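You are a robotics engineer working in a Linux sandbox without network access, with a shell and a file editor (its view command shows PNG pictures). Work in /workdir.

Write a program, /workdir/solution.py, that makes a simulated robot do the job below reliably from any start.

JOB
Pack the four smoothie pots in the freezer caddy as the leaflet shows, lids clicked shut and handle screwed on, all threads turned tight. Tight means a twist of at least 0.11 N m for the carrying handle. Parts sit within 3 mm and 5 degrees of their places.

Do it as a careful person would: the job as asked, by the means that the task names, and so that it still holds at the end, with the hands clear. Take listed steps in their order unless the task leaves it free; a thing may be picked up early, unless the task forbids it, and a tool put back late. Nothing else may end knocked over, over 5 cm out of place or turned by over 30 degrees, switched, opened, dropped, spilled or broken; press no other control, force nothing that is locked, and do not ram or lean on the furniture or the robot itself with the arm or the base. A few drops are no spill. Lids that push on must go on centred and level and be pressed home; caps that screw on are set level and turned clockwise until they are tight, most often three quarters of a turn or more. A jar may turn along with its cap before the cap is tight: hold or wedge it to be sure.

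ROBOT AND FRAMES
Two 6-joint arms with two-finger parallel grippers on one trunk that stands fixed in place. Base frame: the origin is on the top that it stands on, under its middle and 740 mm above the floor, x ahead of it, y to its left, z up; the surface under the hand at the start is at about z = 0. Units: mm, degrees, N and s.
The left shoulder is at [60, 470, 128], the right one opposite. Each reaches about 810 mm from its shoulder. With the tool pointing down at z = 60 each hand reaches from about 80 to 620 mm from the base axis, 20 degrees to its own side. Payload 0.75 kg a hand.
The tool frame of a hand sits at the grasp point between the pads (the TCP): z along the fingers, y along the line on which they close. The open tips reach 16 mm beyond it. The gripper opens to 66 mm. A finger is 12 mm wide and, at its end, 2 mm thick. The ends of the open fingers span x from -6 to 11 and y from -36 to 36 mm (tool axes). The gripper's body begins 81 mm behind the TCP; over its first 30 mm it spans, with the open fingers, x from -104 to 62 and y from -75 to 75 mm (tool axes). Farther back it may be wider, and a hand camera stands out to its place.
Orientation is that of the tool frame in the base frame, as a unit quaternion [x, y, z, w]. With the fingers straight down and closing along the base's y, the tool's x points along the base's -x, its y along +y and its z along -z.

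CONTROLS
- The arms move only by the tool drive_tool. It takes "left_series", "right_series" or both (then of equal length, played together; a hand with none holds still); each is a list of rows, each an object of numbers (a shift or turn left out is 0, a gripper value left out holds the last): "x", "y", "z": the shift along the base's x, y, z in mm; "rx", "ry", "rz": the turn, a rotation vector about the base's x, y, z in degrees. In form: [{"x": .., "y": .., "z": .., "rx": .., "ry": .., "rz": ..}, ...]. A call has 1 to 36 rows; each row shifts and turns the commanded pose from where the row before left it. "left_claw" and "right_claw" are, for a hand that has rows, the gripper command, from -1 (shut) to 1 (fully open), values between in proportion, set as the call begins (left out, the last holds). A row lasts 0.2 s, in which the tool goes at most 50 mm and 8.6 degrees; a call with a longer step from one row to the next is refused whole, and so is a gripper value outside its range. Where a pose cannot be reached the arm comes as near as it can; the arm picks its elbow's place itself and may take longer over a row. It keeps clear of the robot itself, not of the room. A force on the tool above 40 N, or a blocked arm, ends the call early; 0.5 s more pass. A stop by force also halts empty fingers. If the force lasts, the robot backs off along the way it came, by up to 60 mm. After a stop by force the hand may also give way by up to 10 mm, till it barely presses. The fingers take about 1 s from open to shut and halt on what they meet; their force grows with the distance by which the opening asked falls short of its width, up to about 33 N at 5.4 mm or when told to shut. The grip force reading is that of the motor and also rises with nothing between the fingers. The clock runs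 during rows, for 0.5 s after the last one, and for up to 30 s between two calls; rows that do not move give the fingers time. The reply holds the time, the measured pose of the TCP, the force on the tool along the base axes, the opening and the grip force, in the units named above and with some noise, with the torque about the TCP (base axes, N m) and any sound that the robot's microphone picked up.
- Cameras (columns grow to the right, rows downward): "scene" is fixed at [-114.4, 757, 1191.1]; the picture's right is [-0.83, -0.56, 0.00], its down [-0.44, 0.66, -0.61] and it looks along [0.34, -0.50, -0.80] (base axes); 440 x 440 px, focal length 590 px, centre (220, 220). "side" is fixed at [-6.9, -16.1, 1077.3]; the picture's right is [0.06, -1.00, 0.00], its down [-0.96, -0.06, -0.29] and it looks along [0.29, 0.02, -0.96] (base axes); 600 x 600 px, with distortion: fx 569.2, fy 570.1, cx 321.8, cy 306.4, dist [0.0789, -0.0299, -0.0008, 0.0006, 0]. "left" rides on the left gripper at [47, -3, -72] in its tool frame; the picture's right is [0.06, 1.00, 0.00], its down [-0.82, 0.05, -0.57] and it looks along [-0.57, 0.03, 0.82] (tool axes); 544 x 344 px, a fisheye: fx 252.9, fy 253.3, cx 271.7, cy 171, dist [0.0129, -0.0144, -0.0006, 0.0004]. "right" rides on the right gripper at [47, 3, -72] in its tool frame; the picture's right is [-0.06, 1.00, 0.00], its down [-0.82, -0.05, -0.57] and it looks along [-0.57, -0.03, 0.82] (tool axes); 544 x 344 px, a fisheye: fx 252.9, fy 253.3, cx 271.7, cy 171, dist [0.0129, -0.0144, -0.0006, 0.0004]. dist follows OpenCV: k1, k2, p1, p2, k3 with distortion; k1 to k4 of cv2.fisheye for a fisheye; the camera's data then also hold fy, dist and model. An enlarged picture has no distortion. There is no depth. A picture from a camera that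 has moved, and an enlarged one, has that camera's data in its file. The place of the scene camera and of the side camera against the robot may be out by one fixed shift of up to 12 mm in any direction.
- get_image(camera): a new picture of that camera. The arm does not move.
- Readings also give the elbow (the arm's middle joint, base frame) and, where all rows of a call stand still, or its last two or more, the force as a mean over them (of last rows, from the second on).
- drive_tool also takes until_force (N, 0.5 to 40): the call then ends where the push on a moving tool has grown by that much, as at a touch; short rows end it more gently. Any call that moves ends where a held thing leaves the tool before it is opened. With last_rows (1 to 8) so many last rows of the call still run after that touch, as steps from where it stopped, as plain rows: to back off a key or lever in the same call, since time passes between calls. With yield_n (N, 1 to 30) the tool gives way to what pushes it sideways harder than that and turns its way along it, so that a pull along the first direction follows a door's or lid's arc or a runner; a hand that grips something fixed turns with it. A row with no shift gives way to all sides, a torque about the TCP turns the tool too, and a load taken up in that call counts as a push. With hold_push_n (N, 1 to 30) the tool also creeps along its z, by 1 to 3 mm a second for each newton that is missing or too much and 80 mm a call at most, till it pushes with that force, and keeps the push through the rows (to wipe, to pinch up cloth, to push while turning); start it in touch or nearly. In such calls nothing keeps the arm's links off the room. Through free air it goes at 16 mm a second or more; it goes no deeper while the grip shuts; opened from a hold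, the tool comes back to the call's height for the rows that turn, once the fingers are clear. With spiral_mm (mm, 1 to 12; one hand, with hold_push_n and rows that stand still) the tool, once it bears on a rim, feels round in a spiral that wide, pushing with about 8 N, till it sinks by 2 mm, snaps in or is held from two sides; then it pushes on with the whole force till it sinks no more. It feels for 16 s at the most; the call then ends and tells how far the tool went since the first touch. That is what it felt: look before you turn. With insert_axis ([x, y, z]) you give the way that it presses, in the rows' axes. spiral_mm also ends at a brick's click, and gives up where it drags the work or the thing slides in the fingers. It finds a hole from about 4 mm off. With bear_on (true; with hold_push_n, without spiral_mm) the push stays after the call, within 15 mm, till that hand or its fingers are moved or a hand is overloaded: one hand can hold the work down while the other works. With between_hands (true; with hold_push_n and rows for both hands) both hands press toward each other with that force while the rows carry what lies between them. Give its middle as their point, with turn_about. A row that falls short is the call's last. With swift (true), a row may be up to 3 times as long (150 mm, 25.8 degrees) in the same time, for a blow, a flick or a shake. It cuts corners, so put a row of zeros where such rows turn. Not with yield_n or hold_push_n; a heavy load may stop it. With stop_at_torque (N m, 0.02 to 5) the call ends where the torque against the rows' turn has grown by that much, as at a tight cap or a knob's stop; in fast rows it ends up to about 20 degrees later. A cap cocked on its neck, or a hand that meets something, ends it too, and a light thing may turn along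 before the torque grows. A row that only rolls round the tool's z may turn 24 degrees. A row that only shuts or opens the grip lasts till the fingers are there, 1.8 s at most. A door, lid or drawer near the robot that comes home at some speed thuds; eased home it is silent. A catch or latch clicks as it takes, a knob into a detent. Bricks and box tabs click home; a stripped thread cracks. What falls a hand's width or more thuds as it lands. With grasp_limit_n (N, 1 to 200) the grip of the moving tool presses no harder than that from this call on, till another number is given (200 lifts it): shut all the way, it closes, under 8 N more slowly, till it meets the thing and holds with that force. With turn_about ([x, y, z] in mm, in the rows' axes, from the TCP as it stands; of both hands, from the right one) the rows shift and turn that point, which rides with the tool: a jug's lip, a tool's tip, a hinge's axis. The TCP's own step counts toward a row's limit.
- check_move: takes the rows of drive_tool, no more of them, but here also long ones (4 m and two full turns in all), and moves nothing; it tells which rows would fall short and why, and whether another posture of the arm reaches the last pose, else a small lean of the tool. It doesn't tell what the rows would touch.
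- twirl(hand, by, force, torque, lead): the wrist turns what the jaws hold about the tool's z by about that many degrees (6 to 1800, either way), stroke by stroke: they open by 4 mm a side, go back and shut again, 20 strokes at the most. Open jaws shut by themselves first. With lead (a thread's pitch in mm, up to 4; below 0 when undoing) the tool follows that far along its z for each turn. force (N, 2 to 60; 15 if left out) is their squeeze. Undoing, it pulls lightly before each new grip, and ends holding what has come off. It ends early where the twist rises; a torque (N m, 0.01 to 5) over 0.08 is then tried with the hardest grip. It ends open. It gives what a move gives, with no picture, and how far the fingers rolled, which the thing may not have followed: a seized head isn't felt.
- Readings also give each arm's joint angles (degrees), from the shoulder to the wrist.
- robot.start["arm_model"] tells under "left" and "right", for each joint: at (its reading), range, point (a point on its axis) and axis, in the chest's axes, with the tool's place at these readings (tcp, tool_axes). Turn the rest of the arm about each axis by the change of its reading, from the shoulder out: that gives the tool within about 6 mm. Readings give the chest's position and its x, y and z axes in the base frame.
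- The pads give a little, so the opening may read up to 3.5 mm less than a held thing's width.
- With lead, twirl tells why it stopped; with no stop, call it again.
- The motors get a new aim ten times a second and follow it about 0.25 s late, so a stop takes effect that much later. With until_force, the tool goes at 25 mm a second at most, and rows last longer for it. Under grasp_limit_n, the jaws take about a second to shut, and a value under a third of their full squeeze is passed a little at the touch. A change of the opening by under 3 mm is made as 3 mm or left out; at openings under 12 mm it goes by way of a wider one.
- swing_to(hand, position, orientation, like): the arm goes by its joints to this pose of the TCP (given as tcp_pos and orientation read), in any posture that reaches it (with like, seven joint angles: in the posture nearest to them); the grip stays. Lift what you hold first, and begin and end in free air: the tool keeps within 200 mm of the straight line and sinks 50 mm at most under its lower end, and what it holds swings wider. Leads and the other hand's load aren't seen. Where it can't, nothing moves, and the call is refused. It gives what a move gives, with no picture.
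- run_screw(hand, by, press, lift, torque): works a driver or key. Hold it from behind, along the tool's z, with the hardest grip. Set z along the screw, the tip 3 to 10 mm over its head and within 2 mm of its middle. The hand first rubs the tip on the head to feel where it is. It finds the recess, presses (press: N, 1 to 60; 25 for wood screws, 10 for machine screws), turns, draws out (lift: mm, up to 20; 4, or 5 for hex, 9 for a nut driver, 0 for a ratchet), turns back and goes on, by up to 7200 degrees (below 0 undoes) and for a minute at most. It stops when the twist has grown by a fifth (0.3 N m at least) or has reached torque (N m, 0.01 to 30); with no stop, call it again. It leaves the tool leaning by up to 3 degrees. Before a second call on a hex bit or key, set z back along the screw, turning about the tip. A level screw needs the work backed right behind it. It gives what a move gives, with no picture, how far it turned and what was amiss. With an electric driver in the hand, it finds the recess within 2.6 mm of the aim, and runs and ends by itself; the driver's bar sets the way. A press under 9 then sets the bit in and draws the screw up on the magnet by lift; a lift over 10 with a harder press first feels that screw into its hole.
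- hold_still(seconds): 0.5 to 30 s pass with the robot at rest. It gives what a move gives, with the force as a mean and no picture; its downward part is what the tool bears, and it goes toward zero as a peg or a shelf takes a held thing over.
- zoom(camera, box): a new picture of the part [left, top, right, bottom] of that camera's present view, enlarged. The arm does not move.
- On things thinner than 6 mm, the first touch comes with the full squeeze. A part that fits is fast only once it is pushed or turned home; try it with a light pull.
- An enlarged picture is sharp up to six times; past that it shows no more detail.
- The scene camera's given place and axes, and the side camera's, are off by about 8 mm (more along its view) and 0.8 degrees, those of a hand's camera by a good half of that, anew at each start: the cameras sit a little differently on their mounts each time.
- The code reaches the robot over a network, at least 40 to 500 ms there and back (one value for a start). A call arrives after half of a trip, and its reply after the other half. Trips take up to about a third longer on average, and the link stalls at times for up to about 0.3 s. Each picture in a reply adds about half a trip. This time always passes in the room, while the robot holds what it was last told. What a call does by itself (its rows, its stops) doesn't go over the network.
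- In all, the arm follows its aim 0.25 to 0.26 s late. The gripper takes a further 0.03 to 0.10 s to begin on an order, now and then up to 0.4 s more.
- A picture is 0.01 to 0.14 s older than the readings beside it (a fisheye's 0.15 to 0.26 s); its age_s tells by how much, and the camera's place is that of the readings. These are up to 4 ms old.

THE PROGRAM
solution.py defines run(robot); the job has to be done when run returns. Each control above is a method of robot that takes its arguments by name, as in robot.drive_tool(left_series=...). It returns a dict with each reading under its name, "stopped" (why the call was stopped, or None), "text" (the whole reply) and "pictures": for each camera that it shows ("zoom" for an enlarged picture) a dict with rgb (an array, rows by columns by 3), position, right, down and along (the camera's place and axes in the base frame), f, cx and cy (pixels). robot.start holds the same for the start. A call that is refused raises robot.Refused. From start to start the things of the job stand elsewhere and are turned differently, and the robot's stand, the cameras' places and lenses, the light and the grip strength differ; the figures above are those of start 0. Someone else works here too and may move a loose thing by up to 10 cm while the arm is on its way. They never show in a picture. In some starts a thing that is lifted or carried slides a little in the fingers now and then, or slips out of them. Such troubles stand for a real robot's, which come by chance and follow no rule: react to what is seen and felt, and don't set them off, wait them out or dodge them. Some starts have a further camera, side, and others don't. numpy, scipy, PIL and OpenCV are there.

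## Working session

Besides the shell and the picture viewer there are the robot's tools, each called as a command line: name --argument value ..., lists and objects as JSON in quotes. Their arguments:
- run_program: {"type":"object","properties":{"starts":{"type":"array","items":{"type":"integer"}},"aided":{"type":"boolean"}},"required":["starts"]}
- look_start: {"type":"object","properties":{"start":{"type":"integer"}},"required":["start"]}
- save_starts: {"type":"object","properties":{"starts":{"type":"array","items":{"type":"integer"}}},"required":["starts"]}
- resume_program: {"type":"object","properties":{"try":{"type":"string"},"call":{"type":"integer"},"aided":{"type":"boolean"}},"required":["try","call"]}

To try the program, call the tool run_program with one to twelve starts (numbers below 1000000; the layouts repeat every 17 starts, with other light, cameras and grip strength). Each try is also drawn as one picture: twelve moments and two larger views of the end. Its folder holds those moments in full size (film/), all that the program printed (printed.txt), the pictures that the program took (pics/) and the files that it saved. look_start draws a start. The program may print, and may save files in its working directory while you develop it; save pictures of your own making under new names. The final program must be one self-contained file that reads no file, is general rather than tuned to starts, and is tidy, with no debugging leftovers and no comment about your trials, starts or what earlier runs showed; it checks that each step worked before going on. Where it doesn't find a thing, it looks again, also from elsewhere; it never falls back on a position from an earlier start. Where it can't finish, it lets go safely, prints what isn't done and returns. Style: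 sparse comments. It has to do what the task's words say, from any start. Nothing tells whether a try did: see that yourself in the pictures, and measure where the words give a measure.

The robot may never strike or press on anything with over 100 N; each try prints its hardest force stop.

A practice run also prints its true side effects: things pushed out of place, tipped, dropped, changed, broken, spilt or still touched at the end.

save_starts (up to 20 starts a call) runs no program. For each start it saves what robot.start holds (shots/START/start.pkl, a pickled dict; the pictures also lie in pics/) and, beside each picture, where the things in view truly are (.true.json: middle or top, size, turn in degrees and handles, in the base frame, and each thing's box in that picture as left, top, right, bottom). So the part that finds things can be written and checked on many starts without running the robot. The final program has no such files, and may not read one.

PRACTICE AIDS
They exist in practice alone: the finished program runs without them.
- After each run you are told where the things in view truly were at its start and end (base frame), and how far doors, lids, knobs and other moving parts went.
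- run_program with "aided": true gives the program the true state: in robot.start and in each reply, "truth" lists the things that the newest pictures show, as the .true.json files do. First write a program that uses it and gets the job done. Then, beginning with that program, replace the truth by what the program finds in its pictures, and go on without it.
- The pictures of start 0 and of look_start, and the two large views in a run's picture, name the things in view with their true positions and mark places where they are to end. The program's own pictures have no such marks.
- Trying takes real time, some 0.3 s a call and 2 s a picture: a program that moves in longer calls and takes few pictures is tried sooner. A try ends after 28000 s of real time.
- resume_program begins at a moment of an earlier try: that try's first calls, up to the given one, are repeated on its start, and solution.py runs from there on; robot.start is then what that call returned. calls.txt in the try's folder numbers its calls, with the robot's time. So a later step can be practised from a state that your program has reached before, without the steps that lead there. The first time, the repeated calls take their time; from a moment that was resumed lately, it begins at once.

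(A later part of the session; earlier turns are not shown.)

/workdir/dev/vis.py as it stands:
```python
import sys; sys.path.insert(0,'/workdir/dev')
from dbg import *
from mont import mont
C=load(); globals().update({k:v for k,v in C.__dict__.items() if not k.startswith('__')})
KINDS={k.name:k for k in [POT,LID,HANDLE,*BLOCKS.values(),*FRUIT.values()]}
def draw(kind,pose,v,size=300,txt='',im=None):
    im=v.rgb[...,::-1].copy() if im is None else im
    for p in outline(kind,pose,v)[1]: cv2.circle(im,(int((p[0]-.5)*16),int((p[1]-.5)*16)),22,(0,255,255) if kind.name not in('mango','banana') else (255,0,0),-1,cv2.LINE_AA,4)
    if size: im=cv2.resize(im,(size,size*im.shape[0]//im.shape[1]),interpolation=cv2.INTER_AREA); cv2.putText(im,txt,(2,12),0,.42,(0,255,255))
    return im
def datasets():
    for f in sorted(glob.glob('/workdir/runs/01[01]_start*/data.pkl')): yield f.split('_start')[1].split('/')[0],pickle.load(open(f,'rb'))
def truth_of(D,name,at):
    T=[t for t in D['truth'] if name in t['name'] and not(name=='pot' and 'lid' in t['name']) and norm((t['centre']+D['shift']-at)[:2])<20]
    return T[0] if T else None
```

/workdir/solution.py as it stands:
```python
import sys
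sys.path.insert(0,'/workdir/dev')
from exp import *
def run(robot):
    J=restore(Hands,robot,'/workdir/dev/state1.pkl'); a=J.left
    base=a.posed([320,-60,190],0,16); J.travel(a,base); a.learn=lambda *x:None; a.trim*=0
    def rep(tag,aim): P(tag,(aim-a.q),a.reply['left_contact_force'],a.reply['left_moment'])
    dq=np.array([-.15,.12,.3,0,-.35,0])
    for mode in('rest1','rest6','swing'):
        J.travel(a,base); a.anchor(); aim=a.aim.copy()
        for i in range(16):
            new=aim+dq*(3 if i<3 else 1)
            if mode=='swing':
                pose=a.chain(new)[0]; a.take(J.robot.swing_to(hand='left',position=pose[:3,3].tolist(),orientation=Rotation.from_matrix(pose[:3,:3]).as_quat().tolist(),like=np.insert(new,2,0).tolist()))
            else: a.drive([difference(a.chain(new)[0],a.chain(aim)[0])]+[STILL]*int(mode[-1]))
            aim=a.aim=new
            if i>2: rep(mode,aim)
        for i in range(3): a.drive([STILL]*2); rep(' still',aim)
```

```bash
cd /workdir && cat src/c_caddy.py src/d_spot.py
```

```text
# ---------------------------------------------------------------- the caddy

DECK = 36.0
WELLS = {"green": (-44, 44), "orange": (44, 44), "pink": (-44, -44), "purple": (44, -44)}
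RING_HUES = {"green": (-105, 35), "orange": (-42, 14), "pink": (2, 22), "purple": (45, 22)}
RING = 33.0


def spot_caddy(view, centre, half):
    """A rough pose of the caddy from its four coloured rings, and the score of the match."""
    step = 2.0
    grid = ground(centre, half, step, DECK)
    uv = view.project(grid)
    rgb, free = sample(view.rgb, uv), sample(view.free, uv)
    tint = chroma(rgb)
    blueness = np.where((free > 0.5) & (rgb[..., 1] > 90), tint[..., 1] - tint[..., 0], -9)
    deck = blueness >= np.sort(blueness.ravel())[-2500]
    tint = tint - np.median(tint[deck], 0)
    hue, strength = np.degrees(np.arctan2(tint[..., 1], tint[..., 0])), np.clip(norm(tint) / 0.25, 0, 1)
    radius = norm(ground((0, 0), 44, step, 0))
    zones = [(radius > 27) & (radius < 34), (radius > 37) & (radius < 44)]
    kernel = (zones[0] / zones[0].sum() - zones[1] / zones[1].sum()).astype(np.float32)
    rings = {}
    for name, (middle, spread) in RING_HUES.items():
        like = strength * np.exp(-0.5 * (wrap(hue - middle) / spread) ** 2) * free * (rgb.max(-1) > 40)
        rings[name] = cv2.filter2D(like.astype(np.float32), -1, kernel, borderType=cv2.BORDER_CONSTANT)
    wide = {name: np.sqrt(ndimage.maximum_filter(np.maximum(r, 0), 7)) for name, r in rings.items()}
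    best = (-1,)
    for yaw in range(0, 360, 4):
        cells = {name: np.round(yawed(yaw)[:2, :2] @ at / step).astype(int) for name, at in WELLS.items()}
        total = cv2.blur(sum(np.roll(wide[name], -cells[name], (0, 1)) for name in WELLS), (3, 3))
        if total.max() > best[0]:
            best = (total.max(), yaw, cells, np.array(np.unravel_index(total.argmax(), total.shape)))
    score, yaw, cells, cell = best
    pose = frame(yawed(yaw), grid[tuple(cell)] * [1, 1, 0])
    seen = []
    for name in WELLS:
        low = np.clip(cell + cells[name] - 5, 0, len(grid) - 11)
        window = rings[name][low[0]:low[0] + 11, low[1]:low[1] + 11]
        seen.append(uv[tuple(low + np.unravel_index(window.argmax(), window.shape))])
    centres = [(*at, DECK) for at in WELLS.values()]

    def misfit(v):
        return np.r_[(view.project(carry(moved(pose, v[:3], v[3:]), centres)) - seen).ravel() / 2, v[2:5] / [15, 4, 4]]

    v = least_squares(misfit, np.zeros(6), loss="soft_l1").x
    return moved(pose, v[:3], v[3:]), score / 4


def caddy_outline():
    ring = circle(1, 0, 72)
    points = [ring * RING + (*at, DECK) for at in WELLS.values()]
    outs = [-ring] * 4
    for quarter in range(4):
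        points.append(block([95], np.linspace(-85, 85, 36), [DECK]) @ yawed(90 * quarter).T)
        outs.append(np.tile(yawed(90 * quarter)[:, 0], (36, 1)))
    return np.concatenate(points), np.concatenate(outs)


def fit_caddy(view, pose, reaches=(14, 8, 4, 3), stiffness=0.01, hidden=None):
    """The caddy's pose as this view shows it, and how many points of its outline agree."""
    points, outs = caddy_outline()
    image = view.rgb[..., 1:].astype(np.float32).mean(2)
    free = view.free if hidden is None else view.free * (1 - hidden)
    first = pose
    for reach in reaches:
        away = outs @ pose[:3, :3].T
        uv, normals = outward(view, carry(pose, points), np.cross(pose[:3, 2], away), away)
        edge, good = find_edges(image, free, uv, normals, reach, 2.5)
        if good.sum() < 40:
            return first, 0

        def misfit(v):
            trial = moved(pose, v[:3], v[3:])
            gaps = ((view.project(carry(trial, points[good])) - edge[good]) * normals[good]).sum(1)
            return np.r_[gaps, np.clip(stiffness * difference(trial, first)[2:5] * [1, 4, 4], -50, 50)]

        result = least_squares(misfit, np.zeros(6), loss="cauchy", f_scale=reach / 6)
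        pose = moved(pose, result.x[:3], result.x[3:])
    return pose, int((abs(result.fun[:-3]) < 0.7).sum())


def calibrate(sightings):
    """Fits each arm's joint offsets to views of the caddy; gives the caddy's pose.

    A sighting is (arm, joints, the caddy's pose in the camera's frame).
    """
    arms = list(dict.fromkeys(arm for arm, _, _ in sightings))
    arm, q, seen = sightings[-1]
    guess = arm.true_pose(q) @ arm.mount @ seen
    spread = np.array([0.6, 0.4, 0.4, 2, 2, 4, 0.7, 0.5, 0.7, 0.4, 0.4, 0.4])

    def misfit(v):
        caddy = frame(yawed(v[2]), (v[0], v[1], 0))
        out = []
        for arm, w in zip(arms, v[3:].reshape(-1, 12)):
            arm.offset, arm.flange = w[:6], frame(turn(w[9:]), w[6:9] + FINGER_LINE)
            out.append(w / spread)
        for arm, q, seen in sightings:
            out.append(difference(arm.true_pose(q) @ arm.mount @ seen, caddy) / [0.5, 0.5, 0.5, 0.15, 0.15, 0.1])
        return np.concatenate(out)

    v = np.r_[guess[:2, 3], bearing(guess[:3, 0]), np.zeros(12 * len(arms))]
    v = least_squares(misfit, v, loss="soft_l1").x
    worst = abs(misfit(v)[12 * len(arms):]).reshape(-1, 6).max(1)
    return frame(yawed(v[2]), (v[0], v[1], 0)), worst


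# ---------------------------------------------------------------- finding things

class Kind:
    """A kind of part: its convex pieces as clouds of points, its colour, and how it is gripped."""

    def __init__(self, name, pieces, colour=None, force=8.0, bite=4.0, square=False):
        self.name, self.pieces, self.colour = name, pieces, colour
        self.force, self.bite, self.square = force, bite, square
        self.cloud = np.concatenate(pieces)
        self.radius, self.half = self.cloud[:, 0].max(), self.cloud[:, 2].max()


def lathe(*rings):
    return np.concatenate([circle(radius, z) for radius, z in rings])


def drum(width, height, low, high):
    r, h = width / 2, height / 2
    return [lathe((r - low, -h), (r, low - h), (r, h - high), (r - high, h))]


def cube(width, rounding):
    corners = block(*[(-1, 1)] * 3) * (width / 2 - rounding)
    return [(corners[:, None] + rounding * unit(block(*[(-1, -0.4, 0, 0.4, 1)] * 3))).reshape(-1, 3)]


# A colour is (hue, its spread, least and most strength), against a white lid.
POT = Kind("pot", [lathe((26.5, -30.2), (26.5, 31))], force=14, bite=20)
LID = Kind("lid", drum(59.3, 12.3, 0, 1.35), (0, 1000, 0, 0.06), force=15, bite=6)
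BLOCKS = {well: Kind(name + " block", drum(40.8, 22.1, 1.4, 2.6), colour, force=6, bite=5) for well, name, colour in (
    ("green", "spinach", (-131, 12, 0.3, 2)), ("orange", "carrot", (-51, 10, 0.45, 2)),
    ("pink", "raspberry", (20, 10, 0.3, 2)), ("purple", "blueberry", (56, 12, 0.3, 2)))}
BANANA = Kind("banana", drum(27.9, 24.1, 1.4, 1.8), (-78, 18, 0.12, 0.3), force=3, bite=4)
MANGO = Kind("mango", cube(21.6, 2.3), (-78, 9, 0.35, 2), force=3, bite=4, square=True)
STRAWBERRY = Kind("strawberry", [lathe((9.9, -13.5), (12.8, -10), (14.2, -6), (13.7, -2), (12, 2), (9.8, 6), (6.5, 10),
                                       (3.6, 12.5), (1, 13.5))], (-7, 10, 0.45, 2), force=3, bite=16)
KIWI = Kind("kiwi", drum(31.8, 18.4, 0.9, 2.5), (-104, 9, 0.45, 2), force=3, bite=5)
FRUIT = {"green": BANANA, "orange": MANGO, "pink": STRAWBERRY, "purple": KIWI}
HANDLE = Kind("handle", [lathe((15.1, 50), (17.5, 47.5), (17.5, 30.6), (6.6, 24.4)), lathe((6.6, 24.4), (6.6, -28)),
                         lathe((6.6, -28), (9.6, -34), (9.6, -50))], (118, 18, 0.4, 2), force=30, bite=10)
DECK_TINT = np.array([-0.11, 0.06])


def likeness(kind, tone):
    middle, spread, least, most = kind.colour
    hue, strength = np.degrees(np.arctan2(tone[..., 1], tone[..., 0])), norm(tone[..., :2])
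    off = np.maximum(least - strength, 0) / (0.25 * least + 1e-3) + np.maximum(strength - most, 0) / 0.05
    return np.exp(-0.5 * (wrap(hue - middle) / spread) ** 2 - 0.5 * off ** 2)


def around(image, radius, count):
    """Copies of a map, shifted to points on a circle."""
    return np.array([np.roll(image, -np.round(at[:2]).astype(int), (0, 1)) for at in circle(radius, 0, count)])


def blob_score(kind, tone, step):
    """High where a patch of this kind's size and colour stands out from all that is round it."""
    radius = max(0.92 * kind.radius, 12)
    inner = around(tone, 0.62 * radius / step, 8)
    colour = inner.mean(0)
    spread = norm(inner - colour).mean(0)
    gaps = around(tone, (radius + 8) / step, 12) - colour
    contrast = np.sort(norm(gaps), 0)[2]
    score = likeness(kind, colour) * np.maximum(contrast - spread, 0) / (contrast + spread + 0.06)
    return score * (np.median(gaps[..., 2], 0) < -0.01) if kind is LID else score


def rim_score(view, grid, step):
    """High where the faint outline of a standing pot shows."""
    image = np.log(view.rgb[..., 2].astype(np.float32) + 20)
    directions = circle(1, 0, 28)[:, :2]

    def ring(z, radius):
        flat = cv2.GaussianBlur(sample(image, view.project(grid + UP * z)), (0, 0), 0.6)
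        slope = np.stack(np.gradient(flat), -1)
        slope /= norm(slope)[..., None] + 0.008 * step
        parts = [np.roll(abs(slope @ d) - abs(slope @ (d[1], -d[0])), -np.round(d * radius / step).astype(int), (0, 1))
                 for d in directions]
        return np.mean(parts, 0)

    return np.max([ring(foot + 62, 26.8) + ring(foot + 62, 23.2) + ring(foot + 1, 26) for foot in (0, 8)], 0)


def peaks(score, grid, step, gap, count):
    found, score = [], cv2.GaussianBlur(score.astype(np.float32), (0, 0), 2 / step)
    for _ in range(count):
        cell = np.unravel_index(score.argmax(), score.shape)
        found.append((grid[cell][:2], float(score[cell])))
        score[norm(grid - grid[cell]) < gap] = -1
    return found


def spot(kinds, views, centre, half, step=2.0, keep_out=None):
    """For each kind, the places where these views show it, best first, with their scores."""
    grid = ground(centre, half, step, 0)
    totals = {kind: np.zeros((2,) + grid.shape[:2]) for kind in kinds}
    for view in views:
        near = norm(grid[..., :2] - view.pose[:2, 3]) < 1.3 * view.pose[2, 3] + 60
        if not near.any():
            continue
        part = ndimage.find_objects(near.astype(np.uint8))[0]
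        cells = grid[part]
        ray = cells - view.pose[:3, 3]
        steep = (abs(ray[..., 2]) / norm(ray)) ** 4
        inside = np.pad(np.ones(np.maximum(np.array(steep.shape) - 2, 0), np.float32), 1)
        uv, free = view.project(cells + UP * 18), view.free
        tone = cv2.GaussianBlur(sample(view.tones, uv), (0, 0), 1.6 / step)
        for kind in kinds:
            clear = sample(free, uv) * inside
            if kind is POT:
                clear = clear * sample(free, view.project(cells + UP * 68))
            clear = cv2.blur(clear, (int((2 * kind.radius + 8) / step),) * 2, borderType=cv2.BORDER_CONSTANT)
            weight = steep * np.clip(5 * clear - 4, 0, 1)
            score = rim_score(view, cells, step) if kind is POT else blob_score(kind, tone, step)
            totals[kind][(slice(None),) + part] += [score * weight, weight]
    allowed = 1 if keep_out is None else ~keep_out(grid)
    return {kind: peaks(allowed * total / (weight + 0.1), grid, step, 1.7 * kind.radius, 7)
            for kind, (total, weight) in totals.items()}
```

```bash
cd /workdir && cat src/e_fit.py src/f_room.py src/g_job.py
```

```text
# ---------------------------------------------------------------- measuring things

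POT_INSIDE = 24.0
POT_FLOOR = 2.5


def outline(kind, pose, view):
    """Points of the part, in its own frame, that show as edges; their pixels and normals."""
    camera = inverse(view.pose) @ pose
    hulls, found = [], []
    for piece in kind.pieces:
        uv = view.pixels(carry(camera, piece))
        order = cv2.convexHull(uv.astype(np.float32), returnPoints=False)[:, 0]
        hulls.append((piece[order], uv[order]))
    for points, uv in hulls:
        sides = np.roll(uv, -1, 0) - uv
        ends = np.r_[0, np.cumsum(norm(sides) + 1e-9)]
        marks = (np.arange(64) + 0.5) / 64 * ends[-1]
        i = np.searchsorted(ends, marks) - 1
        share = ((marks - ends[i]) / np.diff(ends)[i])[:, None]
        points = points[i] * (1 - share) + np.roll(points, -1, 0)[i] * share
        at = view.pixels(carry(camera, points))
        normals = unit(np.c_[sides[i, 1], -sides[i, 0]])
        normals *= np.sign(((at - uv.mean(0)) * normals).sum(1))[:, None]
        shown = np.ones(len(at), bool)
        for _, other in hulls:
            if other is not uv:
                border = other.astype(np.float32)
                shown &= [cv2.pointPolygonTest(border, tuple(map(float, p)), True) < -2 for p in at]
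        found.append((points[shown], at[shown], normals[shown]))
    if kind is POT:
        ring = circle(1, 0, 32)
        for radius, z in ((kind.radius, kind.half), (POT_INSIDE, kind.half), (POT_INSIDE, POT_FLOOR - kind.half)):
            points, away = ring * radius + UP * z, ring @ pose[:3, :3].T
            found.append((points, *outward(view, carry(pose, points), np.cross(pose[:3, 2], away), away)))
    return [np.concatenate(part) for part in zip(*found)]


def edge_image(kind, view):
    """The picture as this kind's edges show best in it."""
    weights = (0.5, 0.5, 2.0) if kind is POT else (1, 1, 1.2) if kind in (LID, BANANA) else (1, 1, 0.5)
    if weights not in view.weighted:
        view.weighted[weights] = cv2.GaussianBlur(view.tones * np.float32(weights), (0, 0), 0.9)
    return view.weighted[weights]


def scale_at(view, point):
    """Pixels to a millimetre."""
    return view.data["f"] / norm(point - view.pose[:3, 3])


def slide(kind, view, pose, reach):
    """Shifts the part across the line of sight, by up to reach mm, to where its outline suits best."""
    _, uv, normals = outline(kind, pose, view)
    scale, sight = scale_at(view, pose[:3, 3]), unit(pose[:3, 3] - view.pose[:3, 3])
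    steps, change = slopes(edge_image(kind, view), view.free, uv, normals, 1.6 * reach * scale, max(0.9, 0.2 * scale))
    change = ndimage.gaussian_filter1d(change / (change + (0.008 if kind is POT else 0.02)), 0.8 * scale, axis=1)
    across = swing(view.pose[:3, 2], sight) @ view.pose[:3, :2]
    shifts = ground((0, 0), reach, 0.5, 0)[..., :2].reshape(-1, 2)
    in_picture = view.project(pose[:3, 3] + across.T) - view.project(pose[:3, 3])
    cells = np.clip(((shifts @ in_picture @ normals.T - steps[0]) * 2).round().astype(int), 0, len(steps) - 1)
    suits = change[np.arange(len(uv)), cells].mean(1) - 0.02 * (norm(shifts) / reach) ** 2
    return moved(pose, across @ shifts[suits.argmax()]), suits.max()


def fit(kind, views, pose, spread=(10, 10, 10, 20, 20, 20), axes=np.eye(3), reaches=(1.6, 1.2, 0.8, 0.5), first=None):
    """The part's pose as the views show it, and the share of its outline that agrees.

    spread tells how far the pose may be from the first, in mm and degrees along and about the axes.
    """
    images, first = [edge_image(kind, view) for view in views], pose if first is None else first
    for reach in reaches:
        matches, count = [], 0
        for view, image in zip(views, images):
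            points, uv, normals = outline(kind, pose, view)
            scale = scale_at(view, pose[:3, 3])
            edge, good = find_edges(image, view.free, uv, normals, max(reach * scale, 2), 0.003 if kind is POT else 0.008,
                                    max(0.9, reach * scale / 8))
            count += (sample(view.free, uv[None]) > 0.99).sum()
            matches.append((view, points[good], edge[good], normals[good] / scale))
        if sum(len(m[1]) for m in matches) < 15:
            return first, 0.0

        def misfit(v):
            trial = moved(pose, v[:3], v[3:])
            return np.concatenate([((view.project(carry(trial, points)) - edge) * normals).sum(1)
                                   for view, points, edge, normals in matches])

        v = np.zeros(6)
        jac = np.array([misfit(0.05 * e) - misfit(v) for e in np.eye(6)]).T / 0.05
        hold = np.kron(np.eye(2), axes.T) / np.array(spread)[:, None]
        start, drift = misfit(v), hold @ difference(pose, first)
        for soft in reach * np.array([1, 0.6, 0.4, 0.3, 0.25, 0.25]):
            weight = 1 / (1 + ((start + jac @ v) / soft) ** 2) / (0.3 + 0.25 * reach) ** 2
            v = -np.linalg.solve(jac.T * weight @ jac + hold.T @ hold, jac.T * weight @ start + hold.T @ drift)
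        gaps, pose = misfit(v), moved(pose, v[:3], v[3:])
    return pose, float(np.exp(-0.5 * (gaps / 0.25) ** 2).sum() / max(count, 30))


def rested(kind, rot, place, floor):
    """The pose of a part that is turned like this and touches a floor at this height."""
    return frame(rot, (*place[:2], floor - (kind.cloud @ rot[2]).min()))


def tilt_of(pose):
    return angle_between(pose[:3, 2], UP)


def agreement(kind, views, pose):
    """The share of the outline that agrees when each view may be a little off, and the colour inside it."""
    shares = []
    for view in views:
        own, share = fit(kind, [view], pose, (0.15, 0.15, 0.15, 0.3, 0.3, 0.3), reaches=(1, 0.5))
        if kind.colour:
            inner = np.concatenate([piece.mean(0) + 0.75 * (piece - piece.mean(0)) for piece in kind.pieces])
            uv = view.project(carry(own, inner[None]))
            tone = sample(view.tones, uv)[sample(view.free, uv) > 0.99]
            share *= len(tone) and min(1.0, 4 * float(likeness(kind, np.median(tone, 0))))
        shares.append(share)
    return float(np.mean(shares))


def handle_guesses(view, place):
    grid = ground(place, 120, 2, 18)
    blue = likeness(HANDLE, sample(view.tones, view.project(grid))) * sample(view.free, view.project(grid)) > 0.4
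    labels, count = ndimage.label(ndimage.binary_closing(blue, iterations=2))
    if not count:
        return []
    points = grid[labels == 1 + np.bincount(labels.ravel())[1:].argmax()]
    way = np.linalg.svd(points - points.mean(0), full_matrices=False)[2][0]
    along = (points - points.mean(0)) @ way
    middle = points.mean(0) + way * (along.min() + along.max()) / 2
    return [rested(HANDLE, yawed(bearing(way) + flip) @ turn([0, tilt, 0]), middle, floor)
            for flip in (0, 180) for tilt, floor in ((85, 0), (85, 8), (78, 0), (72, 0), (92, 0))]


def locate(kind, views, place):
    """The pose of a loose part near this place, however it lies, and how well that agrees."""
    spins = range(0, 90, 15) if kind.square else (0,)
    tilts = (8, 15) if kind in (POT, LID) else (14, 25)
    upright = [rested(kind, yawed(spin), place, floor) for spin in spins for floor in (0, 8)]
    tilted = [rested(kind, turn(yawed(way)[0] * tilt) @ yawed(spin), place, 0)
              for way in range(0, 360, 45) for tilt in tilts for spin in spins[::2]]
    lying = [rested(kind, yawed(way) @ turn([0, 127 if kind is STRAWBERRY else 90, 0]), place, floor)
             for way in range(0, 360 if kind is STRAWBERRY else 180, 15) for floor in (0, 8) if not kind.square]
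    if kind is HANDLE:
        tilted, lying = handle_guesses(views[0], place), []
    results = [(0.0, upright[0])]
    for guesses in (upright, tilted, lying):
        for pose, _ in sorted((slide(kind, views[0], guess, 8) for guess in guesses), key=lambda r: -r[1])[:4]:
            pose = fit(kind, views[:1], pose, (4, 4, 3, 8, 8, 10), reaches=(4, 3, 2) if kind is HANDLE else (1.6, 1.2))[0]
            if len(views) > 1:
                pose = fit(kind, views, pose, reaches=(2.5, 1.6))[0]
            pose = fit(kind, views, pose)[0]
            lowest = carry(pose, kind.cloud)[:, 2].min()
            results.append((agreement(kind, views, pose) - 0.04 * max(abs(lowest - 4) - 7, 0), pose))
        if max(r[0] for r in results) > 0.8 and kind is not STRAWBERRY:
            break
    share, pose = max(results, key=lambda r: r[0])
    return pose, share


# ---------------------------------------------------------------- room to move

LEAFLET_HALF, LEAFLET_TOP, LEAFLET_SLOPE = 208.0, 275.0, 0.44


def spot_leaflet(views):
    """The middle of the leaflet's lower edge, from where pale paper meets the wooden top."""
    rim = np.r_[block([0], np.linspace(-200, 200, 30), [0]),
                [(LEAFLET_SLOPE * z, y, z) for y in (-LEAFLET_HALF, LEAFLET_HALF) for z in range(10, 110, 12)]]
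    inward = np.r_[np.tile([3, 0, 7], (30, 1)), np.tile([0, 7, 0], (9, 1)), np.tile([0, -7, 0], (9, 1))]
    places = block(np.arange(380, 600, 4), np.arange(-130, 131, 6), [0])
    total, weight = 0, 0
    for view in views:
        tone, free = view.tones, view.free
        pale = np.clip(1.5 - (tone[..., 0] - tone[..., 1]) / 0.15, 0, 1) * (view.rgb.max(2) > 90)
        inner, outer = (view.project(places[:, None] + rim + way * inward) for way in (1, -1))
        seen = sample(free, inner) * sample(free, outer) / norm(places[:, None] + rim - view.pose[:3, 3]) ** 2
        total = total + seen * (sample(pale.astype(np.float32), inner) - sample(pale.astype(np.float32), outer))
        weight = weight + seen
    score = (total / (weight + 4e-6)).mean(1)
    return places[score.argmax()], score.max()


@lru_cache
def hand_points(width):
    """Points over the fingers and the gripper's body, in the tool frame."""
    points = []
    for side in (-1, 1):
        rings = finger_points(width, side).reshape(4, 2, 2, 3)
        rings = np.concatenate([rings, rings.mean(1, keepdims=True)], 1).reshape(4, 6, 3)
        points += [(a + t * (b - a)) for a, b in zip(rings, rings[1:]) for t in np.arange(6) / 6]
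    body = block(np.linspace(-104, 62, 9), np.linspace(-75, 75, 8), [-81, -140])
    return np.concatenate(points + [body])


class Thing:
    def __init__(self, kind, pose):
        self.kind, self.pose, self.well, self.held = kind, pose, None, None

    @property
    def at(self):
        return self.pose[:3, 3]

    def columns(self):
        """Upright columns (x, y, radius, top) that hold the thing."""
        axis, half, radius = self.pose[:3, 2], self.kind.half, self.kind.radius * (1.3 if self.kind.square else 1)
        ends = [self.at + axis * half * t for t in ((1,) if axis[2] > 0.999 else (-1, -0.5, 0, 0.5, 1))]
        return [(*end[:2], radius, end[2] + radius * norm(axis[:2])) for end in ends]


class Room:
    """What stands where."""

    def __init__(self):
        self.caddy, self.things = None, []
        self.leaflet, self.leaflet_half = np.array([435.0, 0, 0]), LEAFLET_HALF + 70

    def set_caddy(self, pose):
        pose = frame(yawed(bearing(pose[:3, 0])), pose[:3, 3] * [1, 1, 0])
        for thing in self.things:
            if thing.well:
                thing.pose = pose @ inverse(self.caddy) @ thing.pose
        self.caddy = pose

    def gap(self, points, but=()):
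        """How far these points stay from all things; below 0 where they are in one."""
        columns = np.array([(0, 0, 50, 130), (-30, 0, 45, 900), (60, 470, 95, 130), (60, -470, 95, 130)]
                           + [c for thing in self.things if thing not in but for c in thing.columns()])
        beside = norm(points[:, None, :2] - columns[:, :2]) - columns[:, 2]
        gaps = [np.maximum(beside, points[:, 2:] - columns[:, 3]).min()]
        local = points - self.leaflet
        front = (LEAFLET_SLOPE * local[:, 2] - local[:, 0]) / np.hypot(1, LEAFLET_SLOPE) - 4
        gaps.append(np.max([front, abs(local[:, 1]) - self.leaflet_half - 8, local[:, 2] - LEAFLET_TOP - 15], 0).min())
        if self.caddy is not None and "caddy" not in but:
            local = carry(inverse(self.caddy), points)
            gaps.append(np.maximum(abs(local[:, :2]).max(1) - 95, local[:, 2] - DECK).min())
        return min(gaps)

    def off_limits(self, points):
        """Where no loose part is looked for."""
        x, y = points[..., 0], points[..., 1]
        out = (x < -90) | (x > 660) | (abs(y) > 640) | (np.hypot(x, y) < 55) | (np.hypot(x - 60, abs(y) - 470) < 100)
        out |= (x > self.leaflet[0] - 8) & (abs(y - self.leaflet[1]) < self.leaflet_half + 5)
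        return out | (abs(carry(inverse(self.caddy), points)[..., :2]).max(-1) < 102)


# ---------------------------------------------------------------- the job

class Setup:
    """Calibrates the arms and finds what is on the table."""

    def __init__(self, robot):
        self.robot, self.room = robot, Room()
        self.left, self.right = self.arms = [Arm(robot, side) for side in ("left", "right")]

    def park(self, arm):
        arm.go(arm.posed([250, arm.sign * 370, 230]), 45)

    def viewpoint(self, arm, point, distance, slant=0.0, yaw=0.0):
        """A tool pose from which the point shows well, as near to this slant and yaw as may be."""
        cloud = hand_points(OPEN)
        tries = [(abs(more) + 0.3 * abs(aside) + 0.2 * back, slant + more, yaw + aside, distance + back)
                 for more in range(-24, 49, 8) for aside in (0, -30, 30, -60, 60) for back in (0, 40, 80)]
        for _, slant, yaw, distance in sorted(tries):
            pose = arm.posed(point, yaw, slant - 18)
            ray = pose[:3, :3] @ turn([0, -18, 0]) @ UP
            pose[:3, 3] = point - ray * distance - pose[:3, :3] @ arm.mount[:3, 3]
            if self.room.gap(carry(pose, cloud)) > 18 and arm.solve(pose) is not None:
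                return pose
        return None

    def find_caddy(self, arm):
        for place in ((230, 150), (150, 190), (320, 170)):
            arm.go(arm.posed([place[0], arm.sign * place[1], 230], 0, 15), 45, rest=2)
            pose, score = spot_caddy(arm.look(), (300, 0), 280)
            if score > 0.3:
                self.room.caddy = frame(yawed(bearing(pose[:3, 0])), pose[:3, 3] * [1, 1, 0])
                return
        raise Trouble("the caddy was not found")

    def calibrate(self):
        sightings = []
        for arm in self.arms:
            self.park(arm)
        self.find_caddy(self.left)
        for arm in self.arms:
            centre, views = self.room.caddy[:3, 3] + UP * DECK, []
            for yaw, slant, distance in ((0, 32, 250), (45, 22, 230), (-45, 22, 230), (0, 12, 210), (25, 42, 290), (-25, 42, 290)):
                pose = self.viewpoint(arm, centre, distance, slant, yaw)
                if pose is not None:
                    arm.go(pose, 40, rest=2)
                    views.append(arm.look(box=[140, 0, 404, 264]))
            arm.find_fingertips(views)
            tints = []
            for view in map(arm.placed, views):
                pose, count = fit_caddy(view, spot_caddy(view, centre, 170)[0])
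                if count > 80:
                    sightings.append((arm, view.q, inverse(view.pose) @ pose))
                    tints.extend(chroma(sample(view.rgb, view.project(carry(pose, circle(18, DECK, 16)[None])))[0]))
            arm.cast = np.median(tints, 0) - DECK_TINT
            self.park(arm)
        self.room.caddy, worst = calibrate(sightings)
        return worst

    def survey(self, arm):
        views = []
        for reach, azimuth in ((190, 0), (190, -50), (190, -100), (340, -95), (340, -65), (480, -55), (480, -30),
                               (340, -35), (340, -5), (480, -5)):
            point = arm.shoulder * [1, 1, 0] + yawed(arm.sign * azimuth) @ [reach, 0, 0]
            pose = self.viewpoint(arm, point, 290)
            if pose is not None:
                arm.go(pose, 45, claw=OPEN, rest=2)
                views.append(arm.look())
        return views
```

```bash
cd /workdir && cat src/h_hands.py dev/dbg.py dev/exp.py dev/mont.py; cat runs/012_start1/solution.py
```

```text
PINCH = np.array([0.0, 0.0, 13.0])
STILL = np.zeros(6)


def hold(lean, height):
    """A part's pose in the tool frame when leaning fingers pinch its axis at this height."""
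    rot = turn([0, -lean, 0]) @ DOWN
    return inverse(frame(rot, UP * height - rot @ PINCH))


class Hands(Setup):
    """Looks at, picks up, carries and lowers single parts."""

    def strain(self, arm, pose, width, floor, but):
        """How awkward or tight a pose of the tool is; infinite where it can't be had."""
        q = arm.solve(pose) if pose[2, 2] < -0.3 else None
        if q is None or arm.solve(moved(pose, UP * 40), q) is None:
            return np.inf
        points = carry(pose, hand_points(round(width)))
        gap = min(self.room.gap(points, but), points[-144:, 2].min() - 6)
        low = points[:, 2].min() - floor
        if gap < 2 or low < -1:
            return np.inf
        return (max(14 - gap, 0) / 4 + max(2 - low, 0) + max(65 - q[2], 0) ** 2 / 400 + max(35 - q[4], 0) / 15
                + abs(q[3]) / 100 + abs(q[5]) / 250)

    def best_spin(self, arm, kind, pose, held, width, floor, but):
        """The least strain of holding a part at this pose, and the turn about its axis that gives it."""
        return min((self.strain(arm, pose @ frame(yawed(spin)) @ inverse(held), width, floor, but), spin)
                   for spin in range(0, 360, 90 if kind.square else 20))

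    def raised(self, arm, pose, height):
        """The pose at this height or above, drawn in or out till it can be reached."""
        out = unit((pose[:3, 3] - arm.shoulder) * [1, 1, 0])
        for shift in (0, -15, 15, -30, 30, -50, 50, -80, 80):
            trial = moved(pose, UP * max(height - pose[2, 3], 0) + shift * out)
            if arm.solve(trial) is not None:
                return trial
        return None

    def travel(self, arm, goal, claw=None, load=None, speed=35.0):
        """Goes up as far as is needed, across, and down to the goal."""
        cloud = hand_points(round(max(arm.width, claw or 0)))
        if load is not None:
            cloud = np.r_[cloud, carry(load.held, load.kind.cloud[::4])]
        end = arm.solve(goal)
        if end is None:
            raise Trouble("a pose is out of the %s arm's reach" % arm.side)
        for height in np.arange(min(arm.pose[2, 3], goal[2, 3]), 340, 15):
            first = arm.pose if arm.pose[2, 3] > height - 8 else self.raised(arm, arm.pose, height)
            last = goal if goal[2, 3] > height - 8 else self.raised(arm, goal, height)
            if first is None or last is None:
                continue
            begin = arm.q if arm.pose[2, 3] > height - 8 else arm.solve(first)
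            way = [carry(arm.true_pose(q), cloud) for q in arm.route(begin, arm.solve(last), 20)]
            if all(self.room.gap(points, [load]) > 11 and points[:, 2].min() > 16 for points in way):
                break
        else:
            raise Trouble("no free way for the %s arm" % arm.side)
        if begin is not arm.q:
            arm.go(first, 25, rest=0)
        arm.go(last, speed, claw, rest=2 if last is goal else 0)
        if last is not goal:
            arm.go(goal, 18, rest=2)

    def look_at(self, arm, thing, margin=16):
        reach = thing.kind.radius + margin
        if thing.kind is HANDLE:
            return arm.look(carry(thing.pose, thing.kind.cloud) + margin * unit(np.random.randn(len(thing.kind.cloud), 3)))
        return arm.look(thing.at + np.r_[circle(reach, -thing.kind.half, 12), circle(reach, thing.kind.half, 12)])

    def inspect(self, arm, thing):
        """Measures a loose part from two sides; tells how well it was seen."""
        views, kind = [], thing.kind
        for distance, slant, yaw in ((200, 22, -35), (150, 36, 35)):
            pose = self.viewpoint(arm, thing.at, distance + 60 * (kind is HANDLE), slant, yaw)
            if pose is None:
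                continue
            self.travel(arm, pose, OPEN)
            views.append(self.look_at(arm, thing, 70 if kind is HANDLE and len(views) == 0 else 18))
            pose, share = locate(kind, views, thing.at)
            log("  inspect", kind.name, round(share, 2), pose[:3, 3], "tilt", round(tilt_of(pose), 1), view=(kind, pose, views[-1]))  #dev
            if share < 0.4:
                return 0.0
            thing.pose = pose
        if views and tilt_of(thing.pose) < (9 if kind in (MANGO, STRAWBERRY) else 4):
            level = frame(swing(thing.pose[:3, 2], UP) @ thing.pose[:3, :3], thing.at)
            thing.pose = fit(kind, views, level, (5, 5, 5, 0.01, 0.01, 10))[0]
        return share if views else 0.0

    def opening(self, kind):
        return min(OPEN, 2 * kind.radius + 15)

    def pick(self, arm, thing, held, spin):
        kind = thing.kind

        def grasp():
            return thing.pose @ frame(yawed(spin)) @ inverse(held)

        self.travel(arm, moved(grasp(), UP * (28 + kind.bite)), self.opening(kind))
        view = self.look_at(arm, thing, 12)
        pose, share = fit(kind, [view], slide(kind, view, thing.pose, 4)[0], (2, 2, 1, 0.3, 0.3, 2), first=thing.pose)
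        log("  above", round(share, 2), difference(pose, thing.pose), view=(kind, pose, view))  #dev
        if share < 0.4:
            raise Trouble("the %s is no longer where it was" % kind.name)
        thing.pose = pose
        arm.settle(moved(grasp(), UP * (9 + kind.bite)), 1.2, 3)
        arm.go(moved(grasp(), UP * 5), 8)
        miss = arm.settle(grasp(), 1.0, 3, 6)
        arm.drive([STILL], claw=0, grasp_limit_n=kind.force)
        arm.drive([STILL] * 3)
        thing.held = inverse(arm.pose) @ thing.pose @ frame(yawed(spin))
        thing.held[1, 3] = 0
        log("  gripped", miss, "w", arm.width, arm.reply[arm.side + "_gripper_force"])  #dev
        if abs(arm.width - 2 * kind.radius + 2) > 5:
            raise Trouble("the %s is not between the fingers" % kind.name)
        arm.go(moved(grasp(), UP * 30), 15)

    def in_hand(self, arm, thing, view):
        """Measures how the part sits in the fingers."""
        kind, tool = thing.kind, view.tool
        loose = (2, 0.3, 2, 1, 4, 1) if kind in (POT, LID, HANDLE) else (1.5, 0.3, 1, 0.7, 1.5, 1)
        pose, share = fit(kind, [view], tool @ thing.held, loose, tool[:3, :3])
        log("  in hand", round(share, 2), difference(inverse(tool) @ pose, thing.held), view=(kind, pose, view))  #dev
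        if share > 0.4:
            thing.held = inverse(tool) @ pose
        return share

    def sight(self, arm, thing, target):
        """One look at the held part and the caddy; gives the tool pose that puts it at the target."""
        view = arm.look(box=[112, 0, 432, 320])
        self.in_hand(arm, thing, view)
        caddy, count = fit_caddy(view, self.room.caddy, (10, 6, 4, 3), 0.3)
        log("  caddy", count, difference(caddy @ target, self.room.caddy @ target))  #dev
        if count < 50:
            raise Trouble("the caddy is not where it was")
        self.room.set_caddy(caddy)
        return caddy @ target @ inverse(thing.held)

    def creep(self, arm, goal, high, low, step, tolerance):
        """Lowers the tool from high to low above the goal, a step at a time and only while it is in line."""
        height = high
        for _ in range(int((high - low) / step) + 10):
            arm.go(moved(goal, UP * height), 6)
            miss = difference(moved(goal, UP * height), arm.pose)
            log("   creep %.1f" % height, miss, arm.reply[arm.side + "_contact_force"])  #dev
            if norm(miss[:2]) < tolerance:
                if height <= low:
                    break
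                height = max(height - step, low)
        return miss

    def let_go(self, arm, thing, wider):
        arm.drive([STILL], claw=min(arm.width + wider, OPEN))
        arm.drive([STILL] * 2)
        thing.pose, thing.held = arm.pose @ thing.held, None
        arm.go(moved(arm.pose, UP * 12), 6)
        arm.go(self.raised(arm, arm.pose, arm.pose[2, 3] + 30), 20)
import sys, pickle, glob, os, time, numpy as np, cv2
np.set_printoptions(suppress=True, linewidth=200, precision=2)
def load(name='core'):
    import types
    m=types.ModuleType(name); sys.modules[name]=m
    src=''.join(open(f).read() for f in sorted(glob.glob('/workdir/src/*.py')))
    open('/tmp/core_%d.py'%os.getpid(),'w').write(src)
    m.log=m.trace=lambda *a,**k:None
    exec(compile(src,'/tmp/core_%d.py'%os.getpid(),'exec'),m.__dict__); return m
def vd(v): return dict(data=v.data,pose=v.pose,tool=v.tool,width=v.width,q=getattr(v,'q',None),cast=getattr(v,'cast',None))
def dv(C,d):
    v=C.View(d['data'],d['pose'],d['tool'],d['width']); v.q=d['q']; v.cast=d.get('cast'); return v
import sys
sys.path.insert(0,'/workdir/dev')
from vis import *
out=open('out.txt','w'); os.makedirs('v',exist_ok=True); N=[0]; TR=[]; CALLS=[0]
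def P(*a,view=None):
    if view is not None:
        N[0]+=1; a=a+('#%d'%N[0],); k,p,v=view
        cv2.imwrite('v/%03d.jpg'%N[0],draw(k,p,v,None) if k is not None else v.rgb[...,::-1])
        cv2.imwrite('v/%03d.png'%N[0],v.rgb[...,::-1])
        d=vd(v); d['data']={a:b for a,b in d['data'].items() if a!='rgb'}; pickle.dump((k and k.name,p,d),open('v/%03d.pkl'%N[0],'wb'))
    print('%4d'%CALLS[0],*a,file=out,flush=True)
C.log=P
tf=open('trace.txt','w')
def tr(a,begin,goal): print(a.side[0],*np.r_[begin,goal,a.aim,a.q,a.heading,a.reply[a.side+'_contact_force']].round(3),file=tf,flush=True)
C.trace=tr
class Counted:
    def __init__(s,r,base=0): s.r=r; s.start=r.start; s.Refused=r.Refused; CALLS[0]=base
    def __getattr__(s,n):
        f=getattr(s.r,n)
        def g(**k):
            CALLS[0]+=1; r=f(**k)
            ex=[l for l in r['text'].split('\n') if l.strip() and not any(w in l for w in('clock','left_','right_','chest','joints allow','icture','truth'))]
            if ex and n not in('zoom','get_image'): P('   text',n,ex)
            return r
        return g
def save(J,fn):
    r=J.robot; J.robot=None
    for a in J.arms: a.robot=None; a.reply={k:v for k,v in a.reply.items() if k!='pictures'}
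    ks=[t.kind for t in J.room.things]
    for t in J.room.things: t.kind=t.kind.name
    pickle.dump((J.__dict__,CALLS[0]),open(fn,'wb')); P('saved',fn,'at call',CALLS[0])
    for t,k in zip(J.room.things,ks): t.kind=k
    J.robot=r
    for a in J.arms: a.robot=r
def restore(cls,robot,fn):
    J=cls.__new__(cls); d,n=pickle.load(open(fn,'rb')); J.__dict__.update(d); J.robot=Counted(robot,n)
    for a in J.arms: a.robot=J.robot
    for t in J.room.things: t.kind=KINDS[t.kind]
    return J
def tell(J,name,p,cam='side'):
    T=J.robot.get_image(camera=cam).get('truth') or []
    c=[t for t in T if 'caddy' in t['name']]; sh=np.r_[J.room.caddy[:2,3]-c[0]['centre'][:2],0] if c else np.zeros(3)
    T=[t for t in T if name in t['name']]
    if not T: return P('   truth',name,None)
    t=min(T,key=lambda t:norm((t['centre']+sh-p)[:2])); P('   truth',name,t['centre']+sh-np.r_[p[:2],0],'tilt',t['tilt'],t['foot_top_z'],'yaw',t['yaw'],'caddy',c and (c[0]['centre'],c[0]['yaw']))
def start_up(J,robot):
    J.calibrate(); views=[]
    for a in J.arms: views+=J.survey(a); J.park(a)
    J.room.leaflet,sc=spot_leaflet(views); J.room.leaflet_half=LEAFLET_HALF
    T=robot.start['truth']; tc=[t for t in T if 'caddy' in t['name']][0]; sh=J.room.caddy[:3,3]-np.r_[tc['centre'][:2],0]
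    F=spot([LID,HANDLE,*BLOCKS.values(),*FRUIT.values()],views,(280,0),630,3.,J.room.off_limits)
    for k,c in F.items():
        for p,s in c[:4 if k is LID else 1]: J.room.things.append(Thing(k,frame(pos=(*p,8+min(k.half,12)))))
    for t in T:
        if t['name']=='freezer pot': J.room.things.append(Thing(POT,frame(pos=t['centre']+sh)))
import sys, pickle, numpy as np, cv2
def mont(ims, cols):
    h=max(i.shape[0] for i in ims); w=max(i.shape[1] for i in ims)
    rows=(len(ims)+cols-1)//cols
    M=np.zeros((rows*h,cols*w,3),np.uint8)
    for k,i in enumerate(ims):
        M[(k//cols)*h:(k//cols)*h+i.shape[0],(k%cols)*w:(k%cols)*w+i.shape[1]]=i
    return M
if __name__=='__main__':
    out=sys.argv[1]; cols=int(sys.argv[2]); sc=float(sys.argv[3])
    ims=[]
    for f in sys.argv[4:]:
        im=cv2.imread(f); im=cv2.resize(im,None,fx=sc,fy=sc,interpolation=cv2.INTER_AREA if sc<1 else cv2.INTER_CUBIC)
        cv2.putText(im,f[-28:],(3,12),0,0.4,(0,255,255),1); ims.append(im)
    cv2.imwrite(out,mont(ims,cols))
import sys
sys.path.insert(0,'/workdir/dev')
from exp import *
def plan(J,a,th,target,leans,height):
    k=th.kind; best=(np.inf,)
    for lean in leans:
        held=hold(lean,height); c1,s1=J.best_spin(a,k,th.pose,held,J.opening(k),carry(th.pose,k.cloud)[:,2].min(),[th])
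        if c1==np.inf: continue
        c2,s2=J.best_spin(a,k,J.room.caddy@target,held,2*k.radius+6,0,[th,'caddy']+[t for t in J.room.things if t.well and norm((t.at-carry(J.room.caddy,target[:3,3]))[:2])<20])
        best=min(best,(c1+c2+abs(lean)/30,lean,s1,s2))
    P('plan',k.name,best); return best[1:]
def run(robot):
    J=Hands(Counted(robot)); start_up(J,robot); save(J,'state0.pkl'); a=J.left
    for well in WELLS:
        th=[t for t in J.room.things if t.kind is POT and not t.well][0]
        J.inspect(a,th); target=frame(pos=(*WELLS[well],DECK+31))
        lean,s1,s2=plan(J,a,th,target,range(0,46,8),31-POT.bite); J.pick(a,th,hold(lean,31-POT.bite),s1)
        target=target@frame(yawed(s2)); J.travel(a,moved(J.room.caddy@target@inverse(th.held),UP*18),load=th); P('q',a.q)
        g=J.sight(a,th,target); J.creep(a,g,8,5,3,1.); g=J.sight(a,th,target); J.creep(a,g,3,-6,2.25,.8); g=J.sight(a,th,target)
        J.creep(a,g,-12,-24,6,1.5); J.sight(a,th,target); J.let_go(a,th,14); th.well=well
        v=J.look_at(a,th); p,s=locate(POT,[v],th.at); P('placed',s,(inverse(J.room.caddy)@p)[:3,3],view=(POT,p,v)); J.travel(a,a.posed([250,370,230])); tell(J,'freezer pot',th.at)
    save(J,'state1.pkl')
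```

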